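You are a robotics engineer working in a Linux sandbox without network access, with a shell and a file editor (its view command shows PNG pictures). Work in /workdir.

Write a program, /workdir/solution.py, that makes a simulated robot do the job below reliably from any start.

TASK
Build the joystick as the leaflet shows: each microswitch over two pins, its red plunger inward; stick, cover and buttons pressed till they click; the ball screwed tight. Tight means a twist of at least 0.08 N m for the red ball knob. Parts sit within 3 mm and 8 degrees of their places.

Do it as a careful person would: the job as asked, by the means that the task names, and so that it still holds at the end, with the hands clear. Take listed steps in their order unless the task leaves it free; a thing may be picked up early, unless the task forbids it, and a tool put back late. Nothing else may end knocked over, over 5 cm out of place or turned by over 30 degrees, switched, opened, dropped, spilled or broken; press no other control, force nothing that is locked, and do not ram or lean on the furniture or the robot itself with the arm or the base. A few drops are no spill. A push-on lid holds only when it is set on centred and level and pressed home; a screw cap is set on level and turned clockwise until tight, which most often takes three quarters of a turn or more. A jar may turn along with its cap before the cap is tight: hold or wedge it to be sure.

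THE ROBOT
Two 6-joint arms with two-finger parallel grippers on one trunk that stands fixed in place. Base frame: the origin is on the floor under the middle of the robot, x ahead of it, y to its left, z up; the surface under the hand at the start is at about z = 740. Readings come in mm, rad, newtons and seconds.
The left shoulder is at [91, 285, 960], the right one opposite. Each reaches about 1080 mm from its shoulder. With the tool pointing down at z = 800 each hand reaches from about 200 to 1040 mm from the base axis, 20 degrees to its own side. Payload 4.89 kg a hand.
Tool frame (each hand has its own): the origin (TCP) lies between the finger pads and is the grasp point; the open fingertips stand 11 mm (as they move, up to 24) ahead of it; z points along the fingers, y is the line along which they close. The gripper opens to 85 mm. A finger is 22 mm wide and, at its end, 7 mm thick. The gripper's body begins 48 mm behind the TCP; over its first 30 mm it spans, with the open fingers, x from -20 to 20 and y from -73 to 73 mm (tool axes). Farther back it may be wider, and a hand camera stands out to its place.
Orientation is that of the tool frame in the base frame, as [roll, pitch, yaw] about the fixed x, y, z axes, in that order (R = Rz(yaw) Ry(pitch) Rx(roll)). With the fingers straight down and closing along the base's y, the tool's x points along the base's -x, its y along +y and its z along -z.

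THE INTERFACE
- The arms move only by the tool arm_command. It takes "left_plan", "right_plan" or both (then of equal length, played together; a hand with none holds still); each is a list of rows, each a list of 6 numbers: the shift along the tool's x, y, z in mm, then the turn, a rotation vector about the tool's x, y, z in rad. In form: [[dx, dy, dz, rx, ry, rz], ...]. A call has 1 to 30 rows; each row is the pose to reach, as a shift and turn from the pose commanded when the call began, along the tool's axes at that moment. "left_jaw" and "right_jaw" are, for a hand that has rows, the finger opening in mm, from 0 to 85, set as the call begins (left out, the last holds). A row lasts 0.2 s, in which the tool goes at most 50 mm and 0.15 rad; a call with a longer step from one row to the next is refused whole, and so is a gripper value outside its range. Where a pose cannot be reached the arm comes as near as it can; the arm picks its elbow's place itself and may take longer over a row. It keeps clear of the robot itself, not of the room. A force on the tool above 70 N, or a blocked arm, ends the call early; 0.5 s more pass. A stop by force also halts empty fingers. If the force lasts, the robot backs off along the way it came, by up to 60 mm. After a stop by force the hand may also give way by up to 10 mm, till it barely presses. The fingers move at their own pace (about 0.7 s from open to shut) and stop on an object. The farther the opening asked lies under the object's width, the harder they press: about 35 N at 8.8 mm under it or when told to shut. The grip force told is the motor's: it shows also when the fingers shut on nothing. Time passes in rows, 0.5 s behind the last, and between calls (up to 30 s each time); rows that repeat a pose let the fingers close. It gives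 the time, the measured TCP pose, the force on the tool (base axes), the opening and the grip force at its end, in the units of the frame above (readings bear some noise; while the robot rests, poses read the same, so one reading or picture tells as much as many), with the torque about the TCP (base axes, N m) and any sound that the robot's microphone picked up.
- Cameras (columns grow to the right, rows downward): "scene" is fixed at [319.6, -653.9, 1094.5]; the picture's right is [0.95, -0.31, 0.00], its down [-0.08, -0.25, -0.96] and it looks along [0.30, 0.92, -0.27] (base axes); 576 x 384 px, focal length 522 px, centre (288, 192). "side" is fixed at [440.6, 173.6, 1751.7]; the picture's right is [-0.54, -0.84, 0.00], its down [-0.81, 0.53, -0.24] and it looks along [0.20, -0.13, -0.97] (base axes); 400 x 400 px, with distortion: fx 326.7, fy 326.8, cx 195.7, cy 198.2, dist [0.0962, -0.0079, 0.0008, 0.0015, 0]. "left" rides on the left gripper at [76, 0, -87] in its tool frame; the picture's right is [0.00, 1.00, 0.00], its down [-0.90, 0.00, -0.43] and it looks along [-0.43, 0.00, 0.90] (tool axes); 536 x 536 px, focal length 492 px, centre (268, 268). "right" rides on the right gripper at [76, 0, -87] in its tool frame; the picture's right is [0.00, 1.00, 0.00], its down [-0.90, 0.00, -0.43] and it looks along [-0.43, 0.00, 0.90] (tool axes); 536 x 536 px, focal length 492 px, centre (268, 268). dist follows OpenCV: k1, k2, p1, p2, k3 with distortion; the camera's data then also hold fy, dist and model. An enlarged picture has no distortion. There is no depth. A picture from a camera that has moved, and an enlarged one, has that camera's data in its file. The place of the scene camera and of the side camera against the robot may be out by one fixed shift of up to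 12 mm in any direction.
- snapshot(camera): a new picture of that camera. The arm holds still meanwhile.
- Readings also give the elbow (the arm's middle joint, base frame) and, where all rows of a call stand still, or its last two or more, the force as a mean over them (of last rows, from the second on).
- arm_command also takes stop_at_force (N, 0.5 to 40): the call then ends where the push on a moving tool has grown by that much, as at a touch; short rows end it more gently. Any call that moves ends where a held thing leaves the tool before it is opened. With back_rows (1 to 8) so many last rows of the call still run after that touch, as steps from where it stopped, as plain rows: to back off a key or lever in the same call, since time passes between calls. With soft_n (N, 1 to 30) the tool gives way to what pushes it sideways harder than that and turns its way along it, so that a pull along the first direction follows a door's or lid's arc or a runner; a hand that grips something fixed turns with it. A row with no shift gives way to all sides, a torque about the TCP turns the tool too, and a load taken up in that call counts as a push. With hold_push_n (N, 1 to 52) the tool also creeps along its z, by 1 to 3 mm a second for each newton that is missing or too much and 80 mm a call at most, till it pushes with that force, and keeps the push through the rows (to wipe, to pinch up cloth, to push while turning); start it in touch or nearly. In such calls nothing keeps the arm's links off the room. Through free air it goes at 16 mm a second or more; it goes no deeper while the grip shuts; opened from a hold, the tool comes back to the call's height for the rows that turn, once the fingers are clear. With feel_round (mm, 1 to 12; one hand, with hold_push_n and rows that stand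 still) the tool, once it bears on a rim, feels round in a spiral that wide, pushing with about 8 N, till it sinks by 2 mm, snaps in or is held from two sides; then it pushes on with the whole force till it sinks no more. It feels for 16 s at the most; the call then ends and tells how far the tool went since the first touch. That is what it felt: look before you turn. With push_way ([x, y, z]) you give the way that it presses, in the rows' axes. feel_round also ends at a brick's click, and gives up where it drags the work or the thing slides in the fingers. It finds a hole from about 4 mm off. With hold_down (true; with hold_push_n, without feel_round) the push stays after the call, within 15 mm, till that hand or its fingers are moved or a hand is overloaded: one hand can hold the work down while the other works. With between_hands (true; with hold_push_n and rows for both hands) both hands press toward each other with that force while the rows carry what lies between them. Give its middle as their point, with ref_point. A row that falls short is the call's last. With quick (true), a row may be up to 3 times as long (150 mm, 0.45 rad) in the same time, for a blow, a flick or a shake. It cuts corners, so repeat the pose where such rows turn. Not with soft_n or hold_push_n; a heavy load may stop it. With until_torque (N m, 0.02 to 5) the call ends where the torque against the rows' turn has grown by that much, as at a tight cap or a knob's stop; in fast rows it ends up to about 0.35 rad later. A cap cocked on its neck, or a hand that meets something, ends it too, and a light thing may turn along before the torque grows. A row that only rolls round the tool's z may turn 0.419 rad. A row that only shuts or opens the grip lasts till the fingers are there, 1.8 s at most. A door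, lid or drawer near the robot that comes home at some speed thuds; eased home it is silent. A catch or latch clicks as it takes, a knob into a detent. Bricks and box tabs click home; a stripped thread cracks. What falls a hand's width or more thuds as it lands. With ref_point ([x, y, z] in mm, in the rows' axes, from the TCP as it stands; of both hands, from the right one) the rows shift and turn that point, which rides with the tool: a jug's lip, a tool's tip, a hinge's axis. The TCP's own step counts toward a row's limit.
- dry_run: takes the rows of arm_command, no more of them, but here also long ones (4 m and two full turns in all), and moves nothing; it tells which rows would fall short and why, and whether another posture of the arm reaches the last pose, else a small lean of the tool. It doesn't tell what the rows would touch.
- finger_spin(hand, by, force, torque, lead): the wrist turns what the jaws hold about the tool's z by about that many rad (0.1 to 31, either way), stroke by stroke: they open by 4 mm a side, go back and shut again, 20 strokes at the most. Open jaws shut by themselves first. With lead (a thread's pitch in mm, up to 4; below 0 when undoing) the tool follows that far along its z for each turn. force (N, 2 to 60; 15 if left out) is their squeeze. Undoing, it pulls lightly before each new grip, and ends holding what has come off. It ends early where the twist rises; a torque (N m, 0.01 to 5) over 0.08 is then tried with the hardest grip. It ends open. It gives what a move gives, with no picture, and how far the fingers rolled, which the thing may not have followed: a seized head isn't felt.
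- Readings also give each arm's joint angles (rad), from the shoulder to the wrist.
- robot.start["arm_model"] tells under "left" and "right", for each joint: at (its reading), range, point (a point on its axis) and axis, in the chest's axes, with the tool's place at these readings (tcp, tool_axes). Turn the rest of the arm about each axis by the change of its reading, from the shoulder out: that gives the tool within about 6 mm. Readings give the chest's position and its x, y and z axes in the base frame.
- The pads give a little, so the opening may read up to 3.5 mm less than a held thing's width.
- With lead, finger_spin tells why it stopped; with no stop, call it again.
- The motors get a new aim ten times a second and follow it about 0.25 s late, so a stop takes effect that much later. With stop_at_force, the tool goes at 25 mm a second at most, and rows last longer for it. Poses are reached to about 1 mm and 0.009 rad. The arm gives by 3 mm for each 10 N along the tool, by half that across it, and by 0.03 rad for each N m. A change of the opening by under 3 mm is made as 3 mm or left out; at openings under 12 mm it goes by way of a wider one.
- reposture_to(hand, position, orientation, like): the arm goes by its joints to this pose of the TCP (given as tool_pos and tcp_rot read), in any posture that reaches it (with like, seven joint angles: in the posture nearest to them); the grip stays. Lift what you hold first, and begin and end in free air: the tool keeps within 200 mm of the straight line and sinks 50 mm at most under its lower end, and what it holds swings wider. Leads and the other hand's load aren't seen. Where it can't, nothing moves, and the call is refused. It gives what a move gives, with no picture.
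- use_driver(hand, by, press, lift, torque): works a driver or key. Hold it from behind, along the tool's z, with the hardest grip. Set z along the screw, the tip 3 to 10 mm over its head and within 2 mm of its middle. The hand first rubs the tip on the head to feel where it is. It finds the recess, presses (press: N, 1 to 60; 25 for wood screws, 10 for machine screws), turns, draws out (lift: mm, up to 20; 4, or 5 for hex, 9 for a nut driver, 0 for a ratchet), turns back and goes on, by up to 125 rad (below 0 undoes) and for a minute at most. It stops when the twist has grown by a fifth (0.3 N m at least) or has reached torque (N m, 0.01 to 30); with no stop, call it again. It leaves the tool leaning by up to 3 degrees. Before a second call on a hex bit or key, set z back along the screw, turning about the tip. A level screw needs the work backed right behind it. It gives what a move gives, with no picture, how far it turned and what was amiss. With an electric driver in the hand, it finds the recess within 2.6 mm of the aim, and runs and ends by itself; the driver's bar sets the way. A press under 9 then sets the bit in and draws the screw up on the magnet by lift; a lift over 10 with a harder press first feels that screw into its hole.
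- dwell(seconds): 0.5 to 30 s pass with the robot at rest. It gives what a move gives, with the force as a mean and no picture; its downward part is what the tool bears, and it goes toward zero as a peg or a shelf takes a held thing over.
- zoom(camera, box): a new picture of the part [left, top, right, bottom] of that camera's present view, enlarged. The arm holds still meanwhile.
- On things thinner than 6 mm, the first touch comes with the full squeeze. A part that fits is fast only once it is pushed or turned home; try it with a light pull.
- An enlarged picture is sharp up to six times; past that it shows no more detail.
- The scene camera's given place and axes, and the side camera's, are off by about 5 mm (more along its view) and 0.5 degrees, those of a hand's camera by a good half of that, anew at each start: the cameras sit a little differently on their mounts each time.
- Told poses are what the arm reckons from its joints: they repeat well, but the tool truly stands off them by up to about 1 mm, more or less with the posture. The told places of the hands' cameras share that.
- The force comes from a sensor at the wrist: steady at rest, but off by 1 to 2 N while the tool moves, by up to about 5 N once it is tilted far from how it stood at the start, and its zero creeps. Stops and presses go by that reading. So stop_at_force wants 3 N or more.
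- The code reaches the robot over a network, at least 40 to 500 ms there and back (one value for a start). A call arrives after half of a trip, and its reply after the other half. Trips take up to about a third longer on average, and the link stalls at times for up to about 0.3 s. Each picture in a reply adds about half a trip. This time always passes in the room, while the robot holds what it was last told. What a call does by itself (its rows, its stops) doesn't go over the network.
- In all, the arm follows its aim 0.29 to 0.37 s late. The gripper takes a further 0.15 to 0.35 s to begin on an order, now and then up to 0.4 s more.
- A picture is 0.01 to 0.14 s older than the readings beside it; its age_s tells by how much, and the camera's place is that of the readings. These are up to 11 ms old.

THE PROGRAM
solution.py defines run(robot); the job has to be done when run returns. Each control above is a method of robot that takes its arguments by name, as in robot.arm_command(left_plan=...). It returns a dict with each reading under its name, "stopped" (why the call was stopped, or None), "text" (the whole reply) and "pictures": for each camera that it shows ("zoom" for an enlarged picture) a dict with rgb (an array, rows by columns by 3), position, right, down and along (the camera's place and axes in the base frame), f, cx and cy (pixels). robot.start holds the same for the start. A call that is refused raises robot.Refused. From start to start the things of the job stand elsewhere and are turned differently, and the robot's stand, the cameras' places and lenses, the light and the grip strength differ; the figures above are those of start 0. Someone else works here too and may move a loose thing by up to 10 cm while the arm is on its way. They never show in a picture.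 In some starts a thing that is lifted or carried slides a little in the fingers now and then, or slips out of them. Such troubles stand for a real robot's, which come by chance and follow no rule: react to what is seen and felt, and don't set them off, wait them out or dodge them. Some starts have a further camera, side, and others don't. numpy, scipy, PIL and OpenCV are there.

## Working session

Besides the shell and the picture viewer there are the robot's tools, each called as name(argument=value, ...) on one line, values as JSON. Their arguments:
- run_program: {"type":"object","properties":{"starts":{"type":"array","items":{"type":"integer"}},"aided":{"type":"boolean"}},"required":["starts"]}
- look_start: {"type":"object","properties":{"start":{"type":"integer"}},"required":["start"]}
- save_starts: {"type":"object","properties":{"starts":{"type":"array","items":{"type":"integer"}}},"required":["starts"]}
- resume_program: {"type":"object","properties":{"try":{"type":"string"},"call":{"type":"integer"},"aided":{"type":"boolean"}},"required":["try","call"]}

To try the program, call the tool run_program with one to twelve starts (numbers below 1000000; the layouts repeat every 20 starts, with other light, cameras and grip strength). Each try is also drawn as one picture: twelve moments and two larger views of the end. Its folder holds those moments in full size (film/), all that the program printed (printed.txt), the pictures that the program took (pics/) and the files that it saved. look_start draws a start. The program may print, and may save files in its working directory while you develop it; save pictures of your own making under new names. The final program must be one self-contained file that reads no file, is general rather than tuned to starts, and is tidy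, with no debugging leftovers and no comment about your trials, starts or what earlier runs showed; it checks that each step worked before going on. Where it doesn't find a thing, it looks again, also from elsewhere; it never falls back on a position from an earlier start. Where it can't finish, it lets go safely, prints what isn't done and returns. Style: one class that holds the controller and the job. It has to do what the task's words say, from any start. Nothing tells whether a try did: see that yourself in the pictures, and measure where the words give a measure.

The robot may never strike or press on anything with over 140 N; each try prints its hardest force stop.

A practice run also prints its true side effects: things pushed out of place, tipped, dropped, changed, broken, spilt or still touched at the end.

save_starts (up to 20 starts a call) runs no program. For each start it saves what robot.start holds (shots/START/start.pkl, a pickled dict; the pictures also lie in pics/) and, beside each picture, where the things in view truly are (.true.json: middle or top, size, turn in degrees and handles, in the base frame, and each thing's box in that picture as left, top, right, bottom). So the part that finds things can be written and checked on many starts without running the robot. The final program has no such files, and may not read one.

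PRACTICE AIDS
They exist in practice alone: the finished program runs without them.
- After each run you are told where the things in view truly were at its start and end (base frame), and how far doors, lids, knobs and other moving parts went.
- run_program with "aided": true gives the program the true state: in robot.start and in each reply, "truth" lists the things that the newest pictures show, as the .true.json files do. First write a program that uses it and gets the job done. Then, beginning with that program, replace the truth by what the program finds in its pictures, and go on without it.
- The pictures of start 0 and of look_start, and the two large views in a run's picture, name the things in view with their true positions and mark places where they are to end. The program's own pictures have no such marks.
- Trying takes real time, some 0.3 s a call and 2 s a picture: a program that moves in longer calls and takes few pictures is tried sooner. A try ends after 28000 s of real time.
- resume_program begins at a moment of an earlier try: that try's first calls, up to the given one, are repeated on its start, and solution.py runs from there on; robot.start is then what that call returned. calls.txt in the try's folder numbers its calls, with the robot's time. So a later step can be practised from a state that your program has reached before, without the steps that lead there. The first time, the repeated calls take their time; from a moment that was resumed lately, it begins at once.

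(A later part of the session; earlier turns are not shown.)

```bash
cd /workdir && cat src/d_job.py && sed -n 1,330p src/e_class.py
```

```text
# ---------------------------------------------------------------- the job's figures

def part(count, width, tip, seats, lead_in, x=0.0, y=0.0, turns=None, clicks=False):
    """How a kind of part is held and built in.

    The fingers close over width round the point (x, y), their tips at the height tip, turned
    by one of turns (any, if None). seats are its places on the base. It may first touch
    lead_in above its seat.
    """
    turns = np.arange(24) * np.pi / 12 if turns is None else turns
    grips = [frame(x, y, tip + fingertip(width), turn) @ FINGERS_DOWN for turn in turns]
    return SimpleNamespace(count=count, width=width, tip=tip, grips=grips, seats=seats,
                           lead_in=lead_in, clicks=clicks)


HALVES = (0.0, np.pi)
KIT = {
    "switch": part(4, 18.4, 1.8, [frame(yaw=yaw) @ frame(-6, -21, DECK) for yaw in QUARTERS], 8,
                   x=6.0, y=1.2, turns=HALVES),
    "stick": part(1, 10.0, 40.0, [frame(z=13.5)], 7.5, clicks=True),
    "plate": part(1, 40.0, 2.0, [frame(z=31.3)], 11.7, turns=HALVES),
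    "cover": part(1, 44.0, 38.5, [frame(z=11.5)], 10, turns=QUARTERS, clicks=True),
    "button": part(2, 27.6, 20.0, [frame(*at, 29.5) for at in FIRE], 18, clicks=True),
    "washer": part(1, 18.0, 3.5, [frame(z=59.5)], 20),
    "ball": part(1, 34.6, 8.5, [frame(z=79)], 10.5),
}
BYSTANDERS = {"base": 1, "holder": 1, "pack": 1}
# Where the left camera surveys the table (x, y, distance); the right one mirrors it.
SURVEY = [(620, 200, 520), (470, 130, 400), (740, 130, 400), (480, 330, 400), (740, 330, 400)]
TRAVEL = TABLE + 130
TIGHT = 0.2
PARKED = (450, 480, 1000)


def mid_yaw(hand, pose):
    """The tool's heading at this place when the wrist is in the middle of its range."""
    ahead, inward = pose[0, 3] - 60, 420 - SIDE[hand] * pose[1, 3]
    offset = np.arcsin(min(1.0, 133.5 / np.hypot(ahead, inward)))
    return -SIDE[hand] * (np.arctan2(inward, ahead) - offset)


def wrist_turn(hand, pose):
    return wrap(heading(pose) - mid_yaw(hand, pose))


def wrist_cost(hand, pose):
    turn = abs(wrist_turn(hand, pose))
    return turn ** 2 + 100 * (turn > 2.9)


def stretch(hand, pose):
    return np.hypot(pose[0, 3] - 60, pose[1, 3] - 420 * SIDE[hand])


def path(hand, start, goal, step):
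    """Poses on the straight way to goal, turning the way round that the wrist allows."""
    turn = (wrist_turn(hand, goal) + mid_yaw(hand, goal)
            - wrist_turn(hand, start) - mid_yaw(hand, start))
    shift = goal[:3, 3] - start[:3, 3]
    tilt = to_steps(inverse(start) @ frame(yaw=-turn) @ goal) * [0, 0, 0, 1, 1, 1]
    count = int(max(np.linalg.norm(shift) / step, (abs(turn) + np.linalg.norm(tilt)) / 0.14)) + 1
    poses = []
    for share in np.arange(1, count + 1) / count:
        pose = frame(yaw=turn * share) @ start @ from_steps(tilt * share)
        pose[:3, 3] = start[:3, 3] + shift * share
        poses.append(pose)
    return poses


def at_height(pose, z):
    return raised(pose, z - pose[2, 3])


def like_seats(kind, seat):
    """The turns of a seat that are all the same for this kind of part."""
    period = SHAPES[kind].period or np.pi / 12
    return [seat @ frame(yaw=yaw) for yaw in np.arange(0, 2 * np.pi - 1e-6, period)]


class JoystickBuilder:
    """Drives both arms and builds the joystick. A step that goes wrong raises RuntimeError."""

    def __init__(self, robot):
        self.robot = robot
        self.reading = dict(robot.start)
        self.aim = {hand: self.tool(hand) for hand in SIDE}
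        self.mount, self.wood = {}, {}
        for hand in SIDE:
            picture = robot.start["pictures"][hand]
            camera = np.eye(4)
            camera[:3] = np.array([picture[k] for k in ("right", "down", "along", "position")]).T
            self.mount[hand] = inverse(self.tool(hand)) @ from_steps(to_steps(camera))
        self.hand = "right"
        self.base = None
        self.loose = []
        self.built = []
        self.held = None
        self.ground = None
        self.clicked = False

    # ------------------------------------------------------------ moving

    def call(self, control, **arguments):
        reply = getattr(self.robot, control)(**arguments)
        self.reading.update(reply)
        self.clicked |= any(f"heard: {sound}" in reply["text"] for sound in ("snap", "click"))
        return reply

    def tool(self, hand=None):
        hand = hand or self.hand
        return frame(*self.reading[hand + "_tool_pos"], *self.reading[hand + "_tcp_rot"][::-1])

    def gap(self):
        return self.reading[self.hand + "_finger_gap"]

    def force(self, hand=None):
        return np.array(self.reading[(hand or self.hand) + "_wrist_force"])

    def follow(self, paths, jaw=None, **options):
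        """Leads each hand in paths through its poses. Returns whether they got to the end."""
        count = max(len(poses) for poses in paths.values())
        for first in range(0, count, 30):
            rows = range(first, min(count, first + 30))
            for hand, poses in paths.items():
                poses = [poses[min(row, len(poses) - 1)] for row in rows]
                options[hand + "_plan"] = [to_steps(inverse(self.aim[hand]) @ pose).tolist()
                                           for pose in poses]
                if jaw is not None:
                    options[hand + "_jaw"] = float(np.clip(jaw, 0, 85))
                self.aim[hand] = poses[-1]
            stopped = self.call("arm_command", **options)["stopped"]
            for hand in paths:
                error = np.linalg.norm((self.tool(hand) - self.aim[hand])[:3, 3])
                if stopped or error > 2.5 + 0.6 * np.linalg.norm(self.force(hand)):
                    self.aim[hand] = self.tool(hand)
            if stopped:
                return False
        return True

    def move(self, goal, step=40.0, rest=0, **options):
        poses = path(self.hand, self.aim[self.hand], goal, step)
        return self.follow({self.hand: poses + [goal] * rest}, **options)

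    def set_jaw(self, opening):
        self.follow({self.hand: [self.aim[self.hand]]}, jaw=opening)

    def rise(self, z=TRAVEL, **options):
        if self.aim[self.hand][2, 3] < z - 1:
            self.move(at_height(self.aim[self.hand], z), **options)

    def travel(self, goal, **options):
        """Moves through free air: up to the goal's height first, if that is higher."""
        self.rise(min(goal[2, 3], TRAVEL))
        if not self.move(goal, rest=2, **options):
            raise RuntimeError("the arm was stopped on its way")

    def use(self, hand):
        """Makes this the working hand, and parks the other one."""
        self.rise()
        self.hand = other = "left" if hand == "right" else "right"
        parked = frame(*(np.array(PARKED) * [1, SIDE[other], 1])) @ FINGERS_DOWN
        if apart(self.aim[other], parked) > 20:
            self.travel(parked)
        self.hand = hand

    def line_up(self, goal, tolerance):
        """Moves level until the readings show the tool right over goal."""
        aim = self.aim[self.hand]
        offset = to_steps(inverse(aim) @ at_height(goal, aim[2, 3]))
        if np.linalg.norm(offset[:3]) > 1.5 or np.linalg.norm(offset[3:]) > 0.004:
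            self.move(at_height(goal, aim[2, 3]), 20, rest=1)
        for _ in range(3):
            error = (goal - self.tool())[:3, 3] * [1, 1, 0]
            if np.linalg.norm(error) < tolerance:
                break
            self.move(frame(*error * 0.8) @ self.aim[self.hand], rest=1)

    def lower(self, z, step=2.0, force=6.0):
        """Goes straight down to the height z, or until it touches. Returns what is left."""
        start = self.aim[self.hand]
        if not self.move(at_height(start, z), step, stop_at_force=force):
            self.aim[self.hand] = at_height(start, self.tool()[2, 3])
        return self.tool()[2, 3] - z

    # ------------------------------------------------------------ looking

    def look(self, around=None, size=0.0):
        """A view from the working hand; enlarged to size mm round a point, if one is given."""
        hand = self.hand
        if around is None:
            picture = self.call("snapshot", camera=hand)["pictures"][hand]
            self.wood.setdefault(hand, wood_colour(picture["rgb"]))
        else:
            whole = self.robot.start["pictures"][hand]
            point = carry(inverse(self.tool() @ self.mount[hand]), around)
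            half = np.clip(whole["f"] * size / 2 / point[2], 45, PICTURE / 2)
            middle = np.clip(point[:2] / point[2] * whole["f"] + PICTURE / 2, half, PICTURE - half)
            box = [int(round(v)) for v in (*(middle - half), *(middle + half))]
            picture = self.call("zoom", camera=hand, box=box)["pictures"]["zoom"]
        return make_view(picture, self.tool(), self.mount[hand], self.gap(), self.wood[hand])

    def survey(self):
        """Finds the base and all loose things, from more places as long as some are missing."""
        missing = Counter({kind: KIT[kind].count for kind in KIT})
        missing.subtract(kind for kind, _ in self.built)
        counts = +missing + Counter(BYSTANDERS)
        wanted = +missing + Counter(["base"])
        self.rise()
        sightings = []
        for x, y, distance in SURVEY:
            paths = {}
            for hand in SIDE:
                pose = frame(pitch=0.26) @ FINGERS_DOWN
                eye = carry(pose @ self.mount[hand], [0, 0, distance])
                pose = frame(*([x, SIDE[hand] * y, TABLE] - eye)) @ pose
                paths[hand] = path(hand, self.aim[hand], pose, 40) + [pose] * 2
            self.follow(paths, jaw=85)
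            for self.hand in SIDE:
                sightings += spot_things(self.look(), counts, (x, SIDE[self.hand] * y), 0.6 * distance)
            things = best_things(sightings, counts, 0.5)
            if not wanted - Counter(thing.kind for thing in things):
                break
        else:
            things = best_things(sightings, counts, 0.35)
        bases = [thing.pose for thing in things if thing.kind == "base"]
        if not bases:
            raise RuntimeError("the base is not to be seen")
        self.base = bases[0]
        self.loose = [thing for thing in things if thing.kind != "base"]
        if self.ground is None:
            self.ground = cv2.convexHull(np.float32([thing.pose[:2, 3] for thing in things]))

    def assembly(self):
        return [(SHAPES[kind], self.base @ seat) for kind, seat in [("base", np.eye(4)), *self.built]]

    def obstacles(self, but=None):
        parts = [(SHAPES[thing.kind], thing.pose) for thing in self.loose if thing is not but]
        return np.vstack([carry(pose, model.skin) for model, pose in parts + self.assembly()])

    def locate_base(self, view, spread=2.0, others=()):
        """Brings the place of the base up to date from a view. Returns whether it was seen."""
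        motion, support = fit_edges(view, self.assembly(), self.base,
                                    [spread, spread, 0.4, 0, 0, spread / 70], others)
        if support > 0.5:
            self.base = motion @ self.base
        return support > 0.5

    def calibrate(self, hand):
        """Finds how the camera sits on the hand, from views of the base at three headings."""
        self.use(hand)
        tools, seen = [], []
        for turn in (-1.5, 0.0, 1.5):
            yaw = mid_yaw(hand, self.base) + turn
            self.travel(frame(*self.base[:2, 3], TABLE + 150, yaw) @ frame(15) @ FINGERS_DOWN)
            view = self.look(carry(self.base, [0, 0, DECK]), 200)
            motion, _ = fit_edges(view, self.assembly(), self.base, [4, 4, 4, 0, 0, 0.02])
            pose = motion @ self.base
            motion, support = fit_edges(view, [(SHAPES["base"], pose)], pose,
                                        [1, 1, 2, 0.01, 0.01, 0.01])
            if support < 0.6:
                raise RuntimeError("the base is not where it was")
            tools.append(view.tool)
            seen.append(inverse(view.camera) @ motion @ pose)

        def solution(steps):
            base = self.base @ frame(steps[6], steps[7], 0, steps[8])
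            return self.mount[hand] @ from_steps(steps[:6]), at_height(base, TABLE)

        def errors(steps):
            mount, base = solution(steps)
            misfits = [to_steps(inverse(base) @ tool @ mount @ pose) for tool, pose in zip(tools, seen)]
            return np.r_[(np.array(misfits) / [.25, .25, .35, .003, .003, .0015]).ravel(),
                         steps[:6] / [3, 3, 7, .005, .005, .005]]

        fit = least_squares(errors, np.zeros(9))
        if np.abs(fit.fun).max() > 4:
            raise RuntimeError("the views of the base do not agree")
        self.mount[hand], self.base = solution(fit.x)

    # ------------------------------------------------------------ picking up, putting down

    def free_seats(self, kind):
        taken = [seat for built, seat in self.built if built == kind]
        return [seat for seat in KIT[kind].seats if all(apart(seat, used) > 5 for used in taken)]

    def choose_seat(self, hand, kind, grip):
        """The free seat that suits the wrist best for a part held this way: (cost, seat)."""
        options = []
        for free in self.free_seats(kind):
            for seat in like_seats(kind, free):
                options.append((wrist_cost(hand, self.base @ seat @ grip), seat))
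        return min(options, key=lambda option: option[0])

    def plan_pick(self, thing):
        """The hand and grip for a loose part that leave most room and need least turning."""
        spec, points = KIT[thing.kind], self.obstacles(but=thing)
        points = points[np.linalg.norm(points[:, :2] - thing.pose[:2, 3], axis=1) < 130]
        plans = []
        for grip in spec.grips:
            tool = thing.pose @ grip
            room = clearance(hand_boxes(spec.width + 12), tool, points)
            for hand in SIDE:
                cost = (2 * max(0, 12 - room) + 200 * (room < 2.5) + wrist_cost(hand, tool)
                        + 0.3 * heading(tool) ** 2 + self.choose_seat(hand, thing.kind, grip)[0]
                        + max(0, stretch(hand, tool) - 780) / 10 + 2 * (hand != self.hand)
                        + max(0, -SIDE[hand] * tool[1, 3]) / 20)
                plans.append(SimpleNamespace(thing=thing, hand=hand, grip=grip, room=room, cost=cost))
        return min(plans, key=lambda plan: plan.cost)

    def pick(self, plan):
        """Finds the part again from above and from close by, and takes it."""
        thing, grip, kind = plan.thing, plan.grip, plan.thing.kind
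        spec, model = KIT[kind], SHAPES[kind]
        self.use(plan.hand)
        self.travel(at_height(thing.pose @ grip, TRAVEL), jaw=max(50, spec.width + 12))
        seen = best_things(spot_things(self.look(), [kind], thing.pose[:2, 3], 12), {kind: 1}, 0.4)
        if not seen:
            raise RuntimeError(f"the {kind} is not where it was")
        thing.pose = min(like_seats(kind, at_height(seen[0].pose, TABLE)),
                         key=lambda same: abs(heading(inverse(thing.pose) @ same)))

        above = raised(thing.pose @ grip, model.height - spec.tip + 8)
        self.move(at_height(above, TRAVEL), jaw=spec.width + 12)
        self.move(above, 25, rest=2)
        view = self.look(carry(thing.pose, [0, 0, model.height / 2]), 2.2 * model.radius + 30)
        pose, support = fit_standing(view, kind, thing.pose, 0.8, 0.02)
        if support < 0.6:
            raise RuntimeError(f"the {kind} is not where it was")
        thing.pose = at_height(pose, TABLE)
        goal = thing.pose @ grip
        self.line_up(goal, 0.7)
        if self.lower(goal[2, 3], 3.0) > 2:
            raise RuntimeError(f"the fingers met something at the {kind}")
        self.set_jaw(spec.width - 10)
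        if abs(self.gap() - spec.width) > 1.5:
            self.set_jaw(spec.width + 12)
            raise RuntimeError(f"the fingers missed the {kind}")
        self.loose = [other for other in self.loose if other is not thing]
        in_hand = inverse(self.tool()) @ thing.pose
        in_hand[1, 3] = inverse(grip)[1, 3]
        self.held = SimpleNamespace(kind=kind, pose=in_hand)

    def check_hold(self):
        kind = self.held.kind
        if self.gap() < KIT[kind].width - 2.5:
            self.held = None
            raise RuntimeError(f"the {kind} slipped out")

    def carry_to(self, goal):
        """Carries the held part over goal, no higher than hand and load need to clear all."""
        model, spec = SHAPES[self.held.kind], KIT[self.held.kind]
        points = self.obstacles()
        way = np.linspace(self.tool()[:2, 3], goal[:2, 3], 40)
        distance = np.linalg.norm(points[:, None, :2] - way, axis=2).min(1)
        allowed = np.select([distance < max(model.radius, 35) + 15, distance < 90, distance < 125],
                            [0, spec.tip + 40, spec.tip + 85], 500)
        height = max(TABLE, (points[:, 2] - allowed).max()) + 10 + self.held.pose[2, 3]
        self.rise(height, step=20)
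        self.check_hold()
        arrived = self.move(at_height(goal, self.aim[self.hand][2, 3]), rest=2)
        self.check_hold()
        if not arrived:
            raise RuntimeError("the arm was stopped on its way")

    def measure_hold(self, view):
        """Brings the held part's place in the hand up to date. Returns whether it was seen."""
        model, pose = SHAPES[self.held.kind], view.tool @ self.held.pose
        pads = view.tool @ frame(z=fingertip(view.gap) - 4)
        twist = 0.03 if model.period else 0
        fits = []
        for spread in ([1, 0.4, 1, 0.006, 0.02, twist], [3, 0.4, 3, 0.006, 0.12, 2 * twist]):
            fits.append(fit_edges(view, [(model, pose)], pads, spread, held=True))
            if fits[-1][1] > 0.8:
                break
        motion, support = max(fits, key=lambda fit: fit[1])
        if support > 0.55:
            self.held.pose = inverse(view.tool) @ motion @ pose
        return support > 0.55

    def let_go(self):
        """Opens the fingers a little and draws them off the part."""
        kind, self.held = self.held.kind, None
        self.set_jaw(KIT[kind].width + (3 if kind == "switch" else 8))
        self.move(raised(self.aim[self.hand], SHAPES[kind].height - KIT[kind].tip + 10), 6)

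    def free_place(self, radius):
        """A place among the kit, near the hand, with room all round a part of this radius."""
        places = patch(700, 900, 15, 600, 0)
        inside = [cv2.pointPolygonTest(self.ground, place.tolist(), False) > 0 for place in places]
        places = places[inside]
        room = KDTree(self.obstacles()[:, :2]).query(places)[0] - radius
        room[[covers(SimpleNamespace(kind="base", pose=self.base), SimpleNamespace(pose=frame(*p)))
              for p in places]] = -100
        way = np.linalg.norm(places - self.tool()[:2, 3], axis=1)
        return places[np.argmax(np.minimum(room, 80) - 0.1 * way)]

    def put_down(self):
        """Stands the held part on a free place of the table."""
        kind = self.held.kind
        pose = frame(*self.free_place(SHAPES[kind].radius), TABLE,
                     heading(self.tool() @ self.held.pose))
        self.carry_to(pose @ inverse(self.held.pose))
        self.measure_hold(self.look())
        goal = pose @ inverse(self.held.pose)
        self.line_up(goal, 2.0)
        self.lower(goal[2, 3] + 4, 4.0)
        self.lower(goal[2, 3] - 2, 1.0, 3.0)
```

```bash
cd /workdir && sed -n 330,470p src/e_class.py; cat dev/tail.py dev/t2.py dev/drops.py dev/mock.py dev/cr.py dev/ev.py
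```

```text
        self.lower(goal[2, 3] - 2, 1.0, 3.0)
        self.let_go()
        self.loose.append(SimpleNamespace(kind=kind, pose=pose, quality=1.0))

    def fetch(self, kind):
        """Takes a loose part of this kind, after moving aside a part that is in its way."""
        for _ in range(3):
            plans = [self.plan_pick(thing) for thing in self.loose if thing.kind == kind]
            if not plans:
                raise RuntimeError(f"no {kind} is to be seen")
            plan = min(plans, key=lambda plan: plan.cost)
            if plan.room >= 2.5:
                return self.pick(plan)
            hand = hand_boxes(KIT[kind].width + 12), plan.thing.pose @ plan.grip
            blocker = min((thing for thing in self.loose if thing is not plan.thing),
                          key=lambda t: clearance(*hand, carry(t.pose, SHAPES[t.kind].skin)))
            if blocker.kind not in KIT or self.plan_pick(blocker).room < 2.5:
                break
            self.pick(self.plan_pick(blocker))
            self.put_down()
        raise RuntimeError(f"there is no room to grip the {kind}")

    # ------------------------------------------------------------ building in

    def hover(self, seat):
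        """Carries the held part over its seat, and measures both it and the base there."""
        kind, model = self.held.kind, SHAPES[self.held.kind]
        goal = self.base @ seat @ inverse(self.held.pose)
        if kind == "cover":
            goal = goal @ frame(-65)
        self.carry_to(goal)
        close = view = self.look()
        if kind not in ("cover", "plate"):
            middle = carry(view.tool @ self.held.pose, [0, 0, model.height / 2])
            close = self.look(middle, 2 * model.radius + 0.5 * model.height + 20)
        if not self.measure_hold(close):
            raise RuntimeError(f"the {kind} does not sit well in the fingers")
        if not self.locate_base(view, others=[(model, view.tool @ self.held.pose)]):
            raise RuntimeError("the base is not where it was")

    def insert(self, seat):
        """Lowers the held part onto its seat. Returns how far above the seat it stopped."""
        goal = self.base @ seat @ inverse(self.held.pose)
        self.line_up(goal, 1.0)
        self.lower(goal[2, 3] + KIT[self.held.kind].lead_in + 2, 4.0)
        self.line_up(goal, 0.45)
        self.check_hold()
        return self.lower(goal[2, 3] - 1, 1.5) - 1

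    def press_home(self):
        """Pushes the held part down, harder each time, until it clicks."""
        for force in (20, 27, 34):
            if not self.clicked:
                self.follow({self.hand: [self.aim[self.hand]] * 10}, hold_push_n=force)
                self.aim[self.hand] = raised(self.tool(), -0.45 * self.force()[2])
        self.move(at_height(self.aim[self.hand], self.tool()[2, 3]), 3)
        return self.clicked

    def screw_tight(self):
        """Spins the ball down its thread, then tightens it and measures the twist."""
        hand = self.hand
        for _ in range(6):
            self.call("finger_spin", hand=hand, by=25.0, force=25, torque=0.06, lead=1.0)
            self.aim[hand] = self.tool()
            if not self.reading["stopped"]:
                continue
            self.set_jaw(0)
            start, rest = self.aim[hand], self.reading[hand + "_ft_torque"][2]
            self.follow({hand: [start @ frame(yaw=0.02 * row) for row in range(1, 31)]},
                        until_torque=TIGHT)
            twist = self.reading[hand + "_ft_torque"][2] - rest
            if twist > 0.6 * TIGHT:
                return
        raise RuntimeError("the ball does not come tight")

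    def check_seated(self, kind, seat):
        """Looks whether a part that was let go sits in its place."""
        model = SHAPES[kind]
        self.rise(TRAVEL + 25 * (kind == "ball"), rest=2, jaw=60)
        view = self.look()
        self.built.append((kind, seat))
        seen = self.locate_base(view)
        self.built.pop()
        pose = self.base @ seat
        spread = [0.7, 0.7, 1.0, 0.01, 0.01, 0.02 if model.period else 0]
        motion, support = fit_edges(view, [(model, pose)], pose, spread, self.assembly())
        if not seen or support < 0.5 or np.linalg.norm((motion @ pose - pose)[:3, 3]) > 2.5:
            raise RuntimeError(f"the {kind} does not sit in its place")
        self.built.append((kind, seat))

    def build_in(self, kind):
        spec = KIT[kind]
        self.fetch(kind)
        _, seat = self.choose_seat(self.hand, kind, inverse(self.held.pose))
        self.clicked = False
        for _ in range(4):
            self.hover(seat)
            short = self.insert(seat)
            if spec.clicks:
                home = -3 < short < spec.lead_in and self.press_home()
            else:
                home = short < (spec.lead_in - 3 if kind == "ball" else 1.5)
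            if home:
                break
        else:
            raise RuntimeError(f"the {kind} does not go in")
        if kind == "ball":
            self.screw_tight()
        self.let_go()
        self.check_seated(kind, seat)

    # ------------------------------------------------------------ the job

    def attempt(self, step, *arguments, tries=4):
        """Does a step; after a mishap it frees the hand, surveys anew and tries again."""
        for number in range(tries):
            try:
                if self.held:
                    self.put_down()
                if number or self.base is None:
                    self.survey()
                return step(*arguments)
            except (RuntimeError, self.robot.Refused) as mishap:
                print(mishap)
        raise RuntimeError("too many mishaps")

    def build(self):
        try:
            for hand in SIDE:
                self.attempt(self.calibrate, hand)
            for kind, spec in KIT.items():
                for _ in spec.seats:
                    self.attempt(self.build_in, kind)
        except RuntimeError:
            print("Not done:", ", ".join(kind for kind in KIT if self.free_seats(kind)))
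        self.rise(TRAVEL + 80)


def run(robot):
    JoystickBuilder(robot).build()


# ======== DEV
import time as _time, pickle as _pickle, traceback as _tb
_LOG = open("log.txt", "w"); _N = [0]; _T0 = _time.time(); _REC = []
np.set_printoptions(suppress=True, precision=2, linewidth=200)
def log(*a):
    print(*a, file=_LOG); _LOG.flush()
def _short(P):
    s = to_steps(P); return f"[{s[0]:.2f} {s[1]:.2f} {s[2]:.2f} | {s[3]:.3f} {s[4]:.3f} {s[5]:.3f}]"
def _name(m): return next(k for k, v in SHAPES.items() if v is m)
_fit = fit_edges
_QUIET = [False]
def fit_edges(view, parts, pivot, spread, others=(), held=False):
    M, s = _fit(view, parts, pivot, spread, others, held)
    if not _QUIET[0]:
        log("   fit", view.n, _name(parts[0][0]), len(parts), "held" if held else "", _short(inverse(pivot) @ M @ pivot), f"sup {s:.2f}")
        _REC.append(dict(n=view.n, tool=view.tool, camera=view.camera, f=view.f, centre=view.centre, gap=view.gap, wood=view.wood,
                         parts=[(_name(m), p) for m, p in parts], pivot=pivot, spread=spread, others=[(_name(m), p) for m, p in others], held=held, M=M, sup=s))
    return M, s
_ls = least_squares
def least_squares(*a, **k):
    r = _ls(*a, **k); log("   calib", np.round(r.x, 4).tolist(), "max", np.abs(r.fun).max().round(2)); return r
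class Dev(JoystickBuilder):
    pics = 0
    def call(self, control, **a):
        _N[0] += 1
        if _N[0] > 900 or self.reading["time_s"] > 2200 or _time.time() - _T0 > 3600: raise SystemExit("budget")
        r = super().call(control, **a)
        if control in ("snapshot", "zoom"):
            p = next(iter(r["pictures"].values())); cv2.imwrite(f"v{_N[0]:03d}.png", p["rgb"][..., ::-1])
            for t in r.get("truth") or []:
                if (t.get("tilt") or 0) > 3 and "leaflet" not in t["name"]: log("   TILT", t["name"], t["centre"], t["yaw"], t["tilt"], t["size"])
            return r
        h = self.hand; R = self.reading
        opts = {k: v for k, v in a.items() if not k.endswith("_plan")}
        extra = [l for l in r["text"].split("\n") if not l.startswith(("left", "right", "chest", "time")) and l != R["stopped"]]
        e = (self.tool(h) - self.aim[h])[:3, 3]
        log(_N[0], f"t{R['time_s']:.0f}", h[0], control[:3], len(a.get(h + "_plan", [])), opts or "", "pos", R[h + "_tool_pos"], f"y{np.degrees(heading(self.tool(h))):.0f}", "err", e.round(1).tolist(),
            "F", R[h + "_wrist_force"], "Tz", R[h + "_ft_torque"][2], "gap", R[h + "_finger_gap"], (R["stopped"] or "").replace("the force on the tool changed by as much as was asked; the commanded pose now lies on the row's line, as far along as the tool got", "TOUCH"), extra or "")
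        return r
    def look(self, *a, **k):
        v = super().look(*a, **k); v.n = _N[0]; return v
    def survey(self, *a, **k):
        _QUIET[0] = True
        try: super().survey(*a, **k)
        finally: _QUIET[0] = False
        log("SURVEY base", self.base[:2, 3], round(np.degrees(heading(self.base))), [(t.kind, t.pose[:2, 3].round().tolist(), round(float(t.quality), 2)) for t in self.loose])
def _wrap(name):
    f = getattr(JoystickBuilder, name)
    def g(self, *a, **k):
        log("--", name, [x for x in a if isinstance(x, (str, int, float))], f"wall {_time.time() - _T0:.0f}")
        r = f(self, *a, **k)
        if isinstance(r, (bool, float, np.floating, np.bool_)): log("   ->", name, round(float(r), 2))
        return r
    setattr(Dev, name, g)
_print = print
def print(*a, **k):
    if k: return _print(*a, **k)
    log("!!", *a); _print(_N[0], *a)
for _n in ("fetch", "insert", "put_down", "screw_tight", "calibrate", "check_seated"):
    if hasattr(JoystickBuilder, _n): _wrap(_n)
def run(robot):
    b = Dev(robot)
    try: b.build()
    except BaseException:
        log(_tb.format_exc()); print(_tb.format_exc()[-400:])
    _pickle.dump(_REC, open("fits.pkl", "wb"))
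    print("built", len(b.built), "calls", _N[0], "t", b.reading["time_s"], "wall", round(_time.time() - _T0))
from drops import *
import sys
from multiprocessing import Pool
import os; sol.SEED=int(os.environ.get("SEED",0))
D=drops()
def known_of(i):
    d=D[i]; K=[(SHAPES['base'],d['base'])]+[(SHAPES[k],d['base']@s) for k,s in d['built']]+[(SHAPES[k],p) for k,p in d['loose']]
    return K+[(SHAPES[D[j]['kind']],RES[j]) for j in range(i) if D[j]['s']==d['s'] and j in RES]
try: RES=pickle.load(open('/tmp/res.pkl','rb'))
except: RES={}
def one(i):
    d=D[i]; V=[dview(d,r) for r in d['views']]; t0=time.time(); K=known_of(i)
    place=(V[1].tool@frame(-40))[:2,3]
    P,s=fit_stray(V,d['kind'],place,K); m=SHAPES[d['kind']]
    sk=carry(P,m.skin); c=carry(P,[0,0,m.height/2])
    v=V[1]; im=draw(v,[(m,P)],others=K); mask=silhouette(536,[project(v,carry(P,so.corners)) for so in m.solids])
    cv2.drawContours(im,cv2.findContours(mask,0,1)[0],-1,(255,0,255),2)
    return i,P,f"{i} {d['kind'][:4]} {np.degrees(lean(P)):.0f}/{d['truth']['tilt']} d{np.linalg.norm(c-d['truth']['centre']):.0f} s{s*100:.0f} {time.time()-t0:.0f}s {sol.LOG[-1][0]}",im
if __name__=='__main__':
    sel=[i for i,d in enumerate(D) if d['views'] and (len(sys.argv)<2 or d['kind'] in sys.argv or str(i) in sys.argv)]
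    R=Pool(2).map(one,sel)
    for i,P,t,im in R: print(t); RES[i]=P; cv2.putText(im,str(i),(6,44),0,1.5,(0,255,255),3)
    pickle.dump(RES,open('/tmp/res.pkl','wb')); n=len(R); c=min(n,5 if n<16 else 9)
    sheet([r[3] for r in R],'/tmp/m.png',c,min(1,3.2/c))
from off import *
def drops():
    out=[]
    for s in (0,2,3,4,5,9,10,11,12,13):
        for d in pickle.load(open(f'/workdir/runs/013_start{s}/drops.pkl','rb')):
            d['s']=s; out.append(d)
    return out
def dview(d,r):
    rgb=cv2.imread(f"/workdir/runs/013_start{d['s']}/v{r['n']:03d}.png")[...,::-1].copy()
    return make_view(dict(rgb=rgb,f=r['f'],cx=r['centre'][0]+.5,cy=r['centre'][1]+.5),r['tool'],inverse(r['tool'])@r['camera'],r['gap'],r['wood'])
if __name__=='__main__':
    ims=[]
    for i,d in enumerate(drops()):
        if not d['views']: continue
        im=dview(d,d['views'][1]).rgb[...,::-1].astype(np.uint8).copy()
        cv2.putText(im,f"{i} {d['kind']} {d['truth']['tilt']}",(6,44),0,1.5,(0,255,255),3); ims.append(im)
    sheet(ims,'/tmp/m.png',9,.36)
"""A kinematic stand-in that only exercises the control flow."""
import off, sol, sys
from off import *
class Robot:
    class Refused(Exception): pass
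    def __init__(s,n):
        s.start=pickle.load(open(f'../shots/{n}/start.pkl','rb')); s.r={k:v for k,v in s.start.items() if k!='pictures'}
        s.T={h:toolof(s.r,h) for h in SIDE}; s.n=0; s.pic=s.start['pictures']['right']; s.b=None
    def out(s,**k):
        s.n+=1; assert s.n<2000
        for h in SIDE:
            s.r[h+'_tool_pos']=s.T[h][:3,3].tolist(); s.r[h+'_tcp_rot']=Rotation.from_matrix(s.T[h][:3,:3]).as_euler('xyz').tolist()
        return {**s.r,'stopped':None,'text':'',**k}
    def arm_command(s,**a):
        for h in SIDE:
            if h+'_plan' in a:
                R=np.array(a[h+'_plan']); assert len(R)<=30; P=[np.eye(4)]+list(from_steps(R))
                for p,q in zip(P,P[1:]):
                    d=to_steps(inverse(p)@q); assert np.linalg.norm(d[:3])<=50 and np.linalg.norm(d[3:])<=.15,d
                s.T[h]=s.T[h]@P[-1]; s.far=max(getattr(s,'far',0),stretch(h,s.T[h]))
                if h+'_jaw' in a:
                    j=a[h+'_jaw']; f=sys._getframe(1)
                    while f and f.f_code.co_name not in('pick','run'): f=f.f_back
                    s.r[h+'_finger_gap']=j+10 if f and f.f_code.co_name=='pick' and 'goal' in f.f_locals else j
                s.r[h+'_ft_torque']=[0,0,.25*('until_torque' in a)]
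        return s.out(text='heard: snap' if 'hold_push_n' in a else '')
    def snapshot(s,camera): return s.out(pictures={camera:s.pic})
    def zoom(s,camera,box): return s.out(pictures={'zoom':s.pic})
    def finger_spin(s,**a): return s.out(stopped='twist')
for n in map(int,sys.argv[1:]) if sys.argv[1:] else range(20):
    r=Robot(n); b=JoystickBuilder(r); T=truth(n)
    def spot(view,kinds,centre,reach,*a):
        src=T if b.base is None else [(t.kind,t.pose) for t in b.loose]+[('base',b.base)]
        return [SimpleNamespace(kind=k,pose=P.copy(),quality=.9) for k,P in src if k in kinds and np.abs(P[:2,3]-centre).max()<reach]
    sol.spot_things=spot; sol.fit_edges=lambda *a,**k:(np.eye(4),.9)
    t0=time.time(); b.build(); print(n,len(b.built),r.n,'far',round(r.far),round(time.time()-t0,1))
from t2 import *
ims=[]
for a in sys.argv[1:]:
    i,j=map(int,a.split(':')); d=D[i]; v=dview(d,d['views'][j]); m=SHAPES[d['kind']]; P=RES[i]
    im=draw(v,[(m,P)],others=known_of(i)); u=project(v,np.array(d['truth']['centre'],float)).astype(int); h=170 if d['kind']=='stick' else 130
    im=cv2.copyMakeBorder(im,200,200,200,200,0)[u[1]+200-h:u[1]+200+h,u[0]+200-h:u[0]+200+h]; im=cv2.resize(im,(390,390),interpolation=cv2.INTER_CUBIC)
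    cv2.putText(im,a,(6,24),0,.8,(0,255,255),2); ims.append(im)
sheet(ims,'/tmp/m.png',min(4,len(ims)))
from t2 import *
ims=[]
for i in map(int,sys.argv[1:]):
    d=D[i]
    for r in d['views'][:3:2]:
        v=dview(d,r); e=evidence(v,d['kind'],known_of(i)); m=SHAPES[d['kind']]
        im=(v.rgb[...,::-1]*.7).astype(np.uint8).copy(); im[...,1]=np.clip(im[...,1]+250*np.maximum(e,0),0,255); im[...,0]=np.where(e==0,220,im[...,0])
        mask=silhouette(536,[project(v,carry(RES[i],so.corners)) for so in m.solids])
        cv2.drawContours(im,cv2.findContours(mask,0,1)[0],-1,(255,0,255),2); cv2.putText(im,str(i),(6,44),0,1.5,(0,255,255),3); ims.append(im)
sheet(ims,'/tmp/m.png',6,.45)
```

```bash
cd /workdir && cat dev/tail_drop.py dev/t1.py dev/rv.py dev/lg.sh; nproc; ls runs
```

```text
# ======== DEV
import time as _time, pickle as _pickle, traceback as _tb
_LOG = open("log.txt", "w"); _N = [0]; _T0 = _time.time(); _REC = []
np.set_printoptions(suppress=True, precision=2, linewidth=200)
def log(*a):
    print(*a, file=_LOG); _LOG.flush()
def _short(P):
    s = to_steps(P); return f"[{s[0]:.2f} {s[1]:.2f} {s[2]:.2f} | {s[3]:.3f} {s[4]:.3f} {s[5]:.3f}]"
def _name(m): return next(k for k, v in SHAPES.items() if v is m)
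_fit = fit_edges
_QUIET = [False]
def fit_edges(view, parts, pivot, spread, others=(), held=False):
    M, s = _fit(view, parts, pivot, spread, others, held)
    if not _QUIET[0]:
        log("   fit", view.n, _name(parts[0][0]), len(parts), "held" if held else "", _short(inverse(pivot) @ M @ pivot), f"sup {s:.2f}")
        _REC.append(dict(n=view.n, tool=view.tool, camera=view.camera, f=view.f, centre=view.centre, gap=view.gap, wood=view.wood,
                         parts=[(_name(m), p) for m, p in parts], pivot=pivot, spread=spread, others=[(_name(m), p) for m, p in others], held=held, M=M, sup=s))
    return M, s
_ls = least_squares
def least_squares(*a, **k):
    r = _ls(*a, **k); log("   calib", np.round(r.x, 4).tolist(), "max", np.abs(r.fun).max().round(2)); return r
class Dev(JoystickBuilder):
    pics = 0
    def call(self, control, **a):
        _N[0] += 1
        if _N[0] > 900 or self.reading["time_s"] > 2200 or _time.time() - _T0 > 3600: raise SystemExit("budget")
        r = super().call(control, **a)
        if control in ("snapshot", "zoom"):
            p = next(iter(r["pictures"].values())); cv2.imwrite(f"v{_N[0]:03d}.png", p["rgb"][..., ::-1])
            for t in r.get("truth") or []:
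                if (t.get("tilt") or 0) > 3 and "leaflet" not in t["name"]: log("   TILT", t["name"], t["centre"], t["yaw"], t["tilt"], t["size"])
            return r
        h = self.hand; R = self.reading
        opts = {k: v for k, v in a.items() if not k.endswith("_plan")}
        extra = [l for l in r["text"].split("\n") if not l.startswith(("left", "right", "chest", "time")) and l != R["stopped"]]
        e = (self.tool(h) - self.aim[h])[:3, 3]
        log(_N[0], f"t{R['time_s']:.0f}", h[0], control[:3], len(a.get(h + "_plan", [])), opts or "", "pos", R[h + "_tool_pos"], f"y{np.degrees(heading(self.tool(h))):.0f}", "err", e.round(1).tolist(),
            "F", R[h + "_wrist_force"], "Tz", R[h + "_ft_torque"][2], "gap", R[h + "_finger_gap"], (R["stopped"] or "").replace("the force on the tool changed by as much as was asked; the commanded pose now lies on the row's line, as far along as the tool got", "TOUCH"), extra or "")
        return r
    def look(self, *a, **k):
        v = super().look(*a, **k); v.n = _N[0]; return v
    def survey(self, *a, **k):
        _QUIET[0] = True
        try: super().survey(*a, **k)
        finally: _QUIET[0] = False
        log("SURVEY base", self.base[:2, 3], round(np.degrees(heading(self.base))), [(t.kind, t.pose[:2, 3].round().tolist(), round(float(t.quality), 2)) for t in self.loose])
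def _wrap(name):
    f = getattr(JoystickBuilder, name)
    def g(self, *a, **k):
        log("--", name, [x for x in a if isinstance(x, (str, int, float))], f"wall {_time.time() - _T0:.0f}")
        r = f(self, *a, **k)
        if isinstance(r, (bool, float, np.floating, np.bool_)): log("   ->", name, round(float(r), 2))
        return r
    setattr(Dev, name, g)
_print = print
def print(*a, **k):
    if k: return _print(*a, **k)
    log("!!", *a); _print(_N[0], *a)
for _n in ("fetch", "insert", "put_down", "screw_tight", "calibrate", "check_seated"):
    if hasattr(JoystickBuilder, _n): _wrap(_n)

_NAMES={'microswitch':'switch','yellow gate plate':'plate','white dust washer':'washer','steel stick':'stick','joystick cover':'cover','red fire button':'button','red ball knob':'ball'}
def _truth(b):
    T=[]
    for cam in ("scene",):
        T+= b.robot.snapshot(camera=cam).get("truth") or []
    return T
def _keep(v, b): return dict(n=v.n, tool=v.tool, camera=v.camera, f=v.f, centre=v.centre, gap=v.gap, wood=v.wood)
def run(robot):
    b = Dev(robot); rng = np.random.default_rng(int(abs(robot.start["left_tool_pos"][0] * 10 + robot.start["right_tool_pos"][1] * 10))); D = []
    order = [k for k in KIT for _ in KIT[k].seats]
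    stage = int(rng.choice([0, 1, 2, 3, 3, 4, 5, 6, 7, 7, 8, 9]))
    try:
        for hand in SIDE: b.attempt(b.calibrate, hand)
        for kind in order[:stage]: b.attempt(b.build_in, kind)
        todo = list(order[stage:]); over = True
        dropped = []
        for kind in todo:
            try:
                plans = [b.plan_pick(t) for t in b.loose if t.kind == kind and not any(t is d for d in dropped)]
                if not plans: continue
                plan = min(plans, key=lambda p: p.cost)
                if plan.room < 2.5: continue
                before = [t["centre"] for t in _truth(b) if _NAMES.get(t["name"]) == kind]
                home = plan.thing.pose[:2, 3].copy()
                b.pick(plan)
                _, seat = b.choose_seat(b.hand, kind, inverse(b.held.pose))
                goal = b.base @ seat @ inverse(b.held.pose)
                start = b.tool(); d = np.linalg.norm((goal - start)[:2, 3])
                short = rng.uniform(5, 60) if over else rng.uniform(110, max(111, d))
                over = over and kind in ("switch", "button") and rng.random() < 0.5
                mid = goal.copy(); mid[:2, 3] = goal[:2, 3] + (start - goal)[:2, 3] * min(1, short / d)
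                low = b.base @ seat
                b.carry_to(mid)
                need = {"stick": 0, "ball": 100, "washer": 100, "button": 68, "cover": 100, "plate": 100}.get(kind, 53)
                b.rise(TABLE + need + b.held.pose[2, 3]); mid = b.aim[b.hand]
                far = mid.copy(); far[:2, 3] += (goal - start)[:2, 3] / d * 45
                b.follow({b.hand: [far] * 3}, jaw=KIT[kind].width + 14); b.held = None
                b.rise(TRAVEL + 40, jaw=85); b.call("dwell", seconds=2.0)
                at = mid[:2, 3]
                views = []
                for x, y, dist in [(620, 200, 520)]:
                    pose = frame(pitch=0.26) @ FINGERS_DOWN
                    eye = carry(pose @ b.mount[b.hand], [0, 0, dist])
                    b.travel(frame(*([x, SIDE[b.hand] * y, TABLE] - eye)) @ pose)
                    wide = b.look()
                T = [t for t in _truth(b) + (b.reading.get("truth") or []) if _NAMES.get(t["name"]) == kind]
                new = [t for t in T if all(np.hypot(*(np.array(t["centre"][:2]) - c[:2])) > 3 for c in before)
                       and all(np.hypot(*(np.array(t["centre"][:2]) - (b.base @ s)[:2, 3])) > 5 or t["tilt"] > 3 for k, s in b.built if k == kind)]
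                if not new:
                    log("LOST", kind, at); _print("lost", kind); continue
                t = new[0]; c = np.array(t["centre"])
                log("DROP", kind, at, "base", b.base[:2, 3], t)
                _print(kind, "moved", round(np.hypot(*(c[:2] - at))), "z", c[2] - TABLE, "tilt", t["tilt"], "dbase", round(np.hypot(*(c[:2] - b.base[:2, 3]))))
                if 330 < c[0] < b.base[0, 3] + 200 and abs(c[1]) < 480 and c[2] > TABLE:
                    point = frame(*(c[:2] + rng.normal(size=2) * 5), TABLE + 150)
                    b.use("left" if c[1] > 0 else "right")
                    for turn in (-1.5, 0.0, 1.5):
                        b.travel(point @ frame(yaw=mid_yaw(b.hand, point) + turn) @ FINGERS_DOWN @ frame(40), jaw=85)
                        views.append(_keep(b.look([*point[:2, 3], TABLE + 15], 2 * max(SHAPES[kind].radius, SHAPES[kind].height / 2) + 70), b))
                D.append(dict(kind=kind, truth=t, at=at, views=views, wide=_keep(wide, b), base=b.base, built=list(b.built), loose=[(x.kind, x.pose) for x in b.loose], all=b.reading.get("truth")))
            except RuntimeError as e:
                print(e)
                if b.held: b.set_jaw(85); b.held = None
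                b.rise()
    except BaseException:
        log(_tb.format_exc()); print(_tb.format_exc()[-400:])
    _pickle.dump(_REC, open("fits.pkl", "wb")); _pickle.dump(D, open("drops.pkl", "wb"))
    print("stage", stage, "calls", _N[0])
from off import *
V=[]
for s in(10,4,11):
    for h in SIDE:
        p=load(f'../runs/005_start{s}/survey_{h}'); V.append((s,h,viewof(p,p['read'],h)))
for s in range(20):
    st=pickle.load(open(f'../shots/{s}/start.pkl','rb')); V.append((s,'right',viewof(st['pictures']['right'],st,'right')))
res={}
t0=time.time(); tt={}
for s,h,v in V:
    T=truth(s); c=v.camera[:3,3]+v.camera[:3,2]*(v.camera[2,3]-740)/-v.camera[2,2]
    for k,m in SHAPES.items():
        t1=time.time(); F=search_colours(v,m,c,330); tt[k]=tt.get(k,0)+time.time()-t1
        hit=set()
        for sc,P in F:
            if sc<.55: continue
            P2,sup=fit_standing(v,k,P)
            d=[(apart(P2,Q),i) for i,(n,Q) in enumerate(T) if n==k]; d,i=min(d) if d else (99,0)
            ye=abs(wrap((heading(P2)-heading(T[i][1]))*2*np.pi/m.period))*m.period/2/np.pi if m.period else 0
            good=d<9 and ye<.2
            if good: hit.add(i)
            near=min((apart(P2,Q),n) for n,Q in T)
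            res.setdefault((k,good),[]).append((round(float(sc),2),round(sup,2),s,h[0])+(() if good else (near[1] if near[0]<30 else '-',)))
        for i,(n,Q) in enumerate(T):
            if n==k and i not in hit:
                u=project(v,carry(Q,m.skin))
                if (abs(u-268)<262).all() and sample(v.hidden,u[None]).max()==0: print('missed',s,h,k,Q[:2,3].round())
print(time.time()-t0,{k:round(v/len(V),2) for k,v in tt.items()})
for k in sorted(res):
    r=sorted(res[k],key=lambda a:a[0]*a[1],reverse=not k[1]); print(k,len(r),r[:6])
"""rv.py run start n... : overlays of the recorded fits"""
from off import *
import sys
def recs(run,start): return pickle.load(open(f'/workdir/runs/{run}_start{start}/fits.pkl','rb'))
def rview(run,start,r):
    rgb=cv2.imread(f"/workdir/runs/{run}_start{start}/v{r['n']:03d}.png")[...,::-1].copy()
    return make_view(dict(rgb=rgb,f=r['f'],cx=r['centre'][0]+.5,cy=r['centre'][1]+.5),r['tool'],inverse(r['tool'])@r['camera'],r['gap'],r['wood'])
def P(l): return [(SHAPES[k],p) for k,p in l]
if __name__=='__main__':
    ims=[]; run,start=sys.argv[1:3]; R=recs(run,start)
    for a in sys.argv[3:]:
        if ':' in a: run,start=a.split(':'); R=recs(run,start); continue
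        im=None
        for r in R:
            if r['n']==int(a):
                v=rview(run,start,r); im=draw(v,[(m,r['M']@p) for m,p in P(r['parts'])],r['held'],P(r['others']),im,(255,255,0) if r['held'] else (0,255,0))
        if im is None: im=cv2.imread(f"/workdir/runs/{run}_start{start}/v{int(a):03d}.png")
        cv2.putText(im,f'{start}:{a}',(4,16),0,.6,(0,255,255),1); ims.append(im)
    sheet(ims,'/tmp/m.png',min(3,len(ims)),1 if len(ims)<=6 else .8)
#!/bin/bash
# lg.sh run start from-pattern [n]
sed -e "s/{'stop_at_force': /{sf /; s/'//g; s/_jaw: /J/g; s/, / /g; s/ pos / /" /workdir/runs/$1_start$2/log.txt | awk "/$3/{f=1} f" | head -${4:-60} | cut -c1-${5:-230}
2
002_start10
003_start10
004_start10
005_start10
005_start11
005_start4
006_start0
006_start10
006_start5
007_start10
007_start5
008_start10
009_start10
009_start2
009_start3
009_start5
010_start10
010_start5
011_start10
012_start1
012_start17
012_start19
012_start26
012_start27
012_start28
013_start0
013_start10
013_start11
013_start12
013_start13
013_start2
013_start3
013_start4
013_start5
013_start9
```

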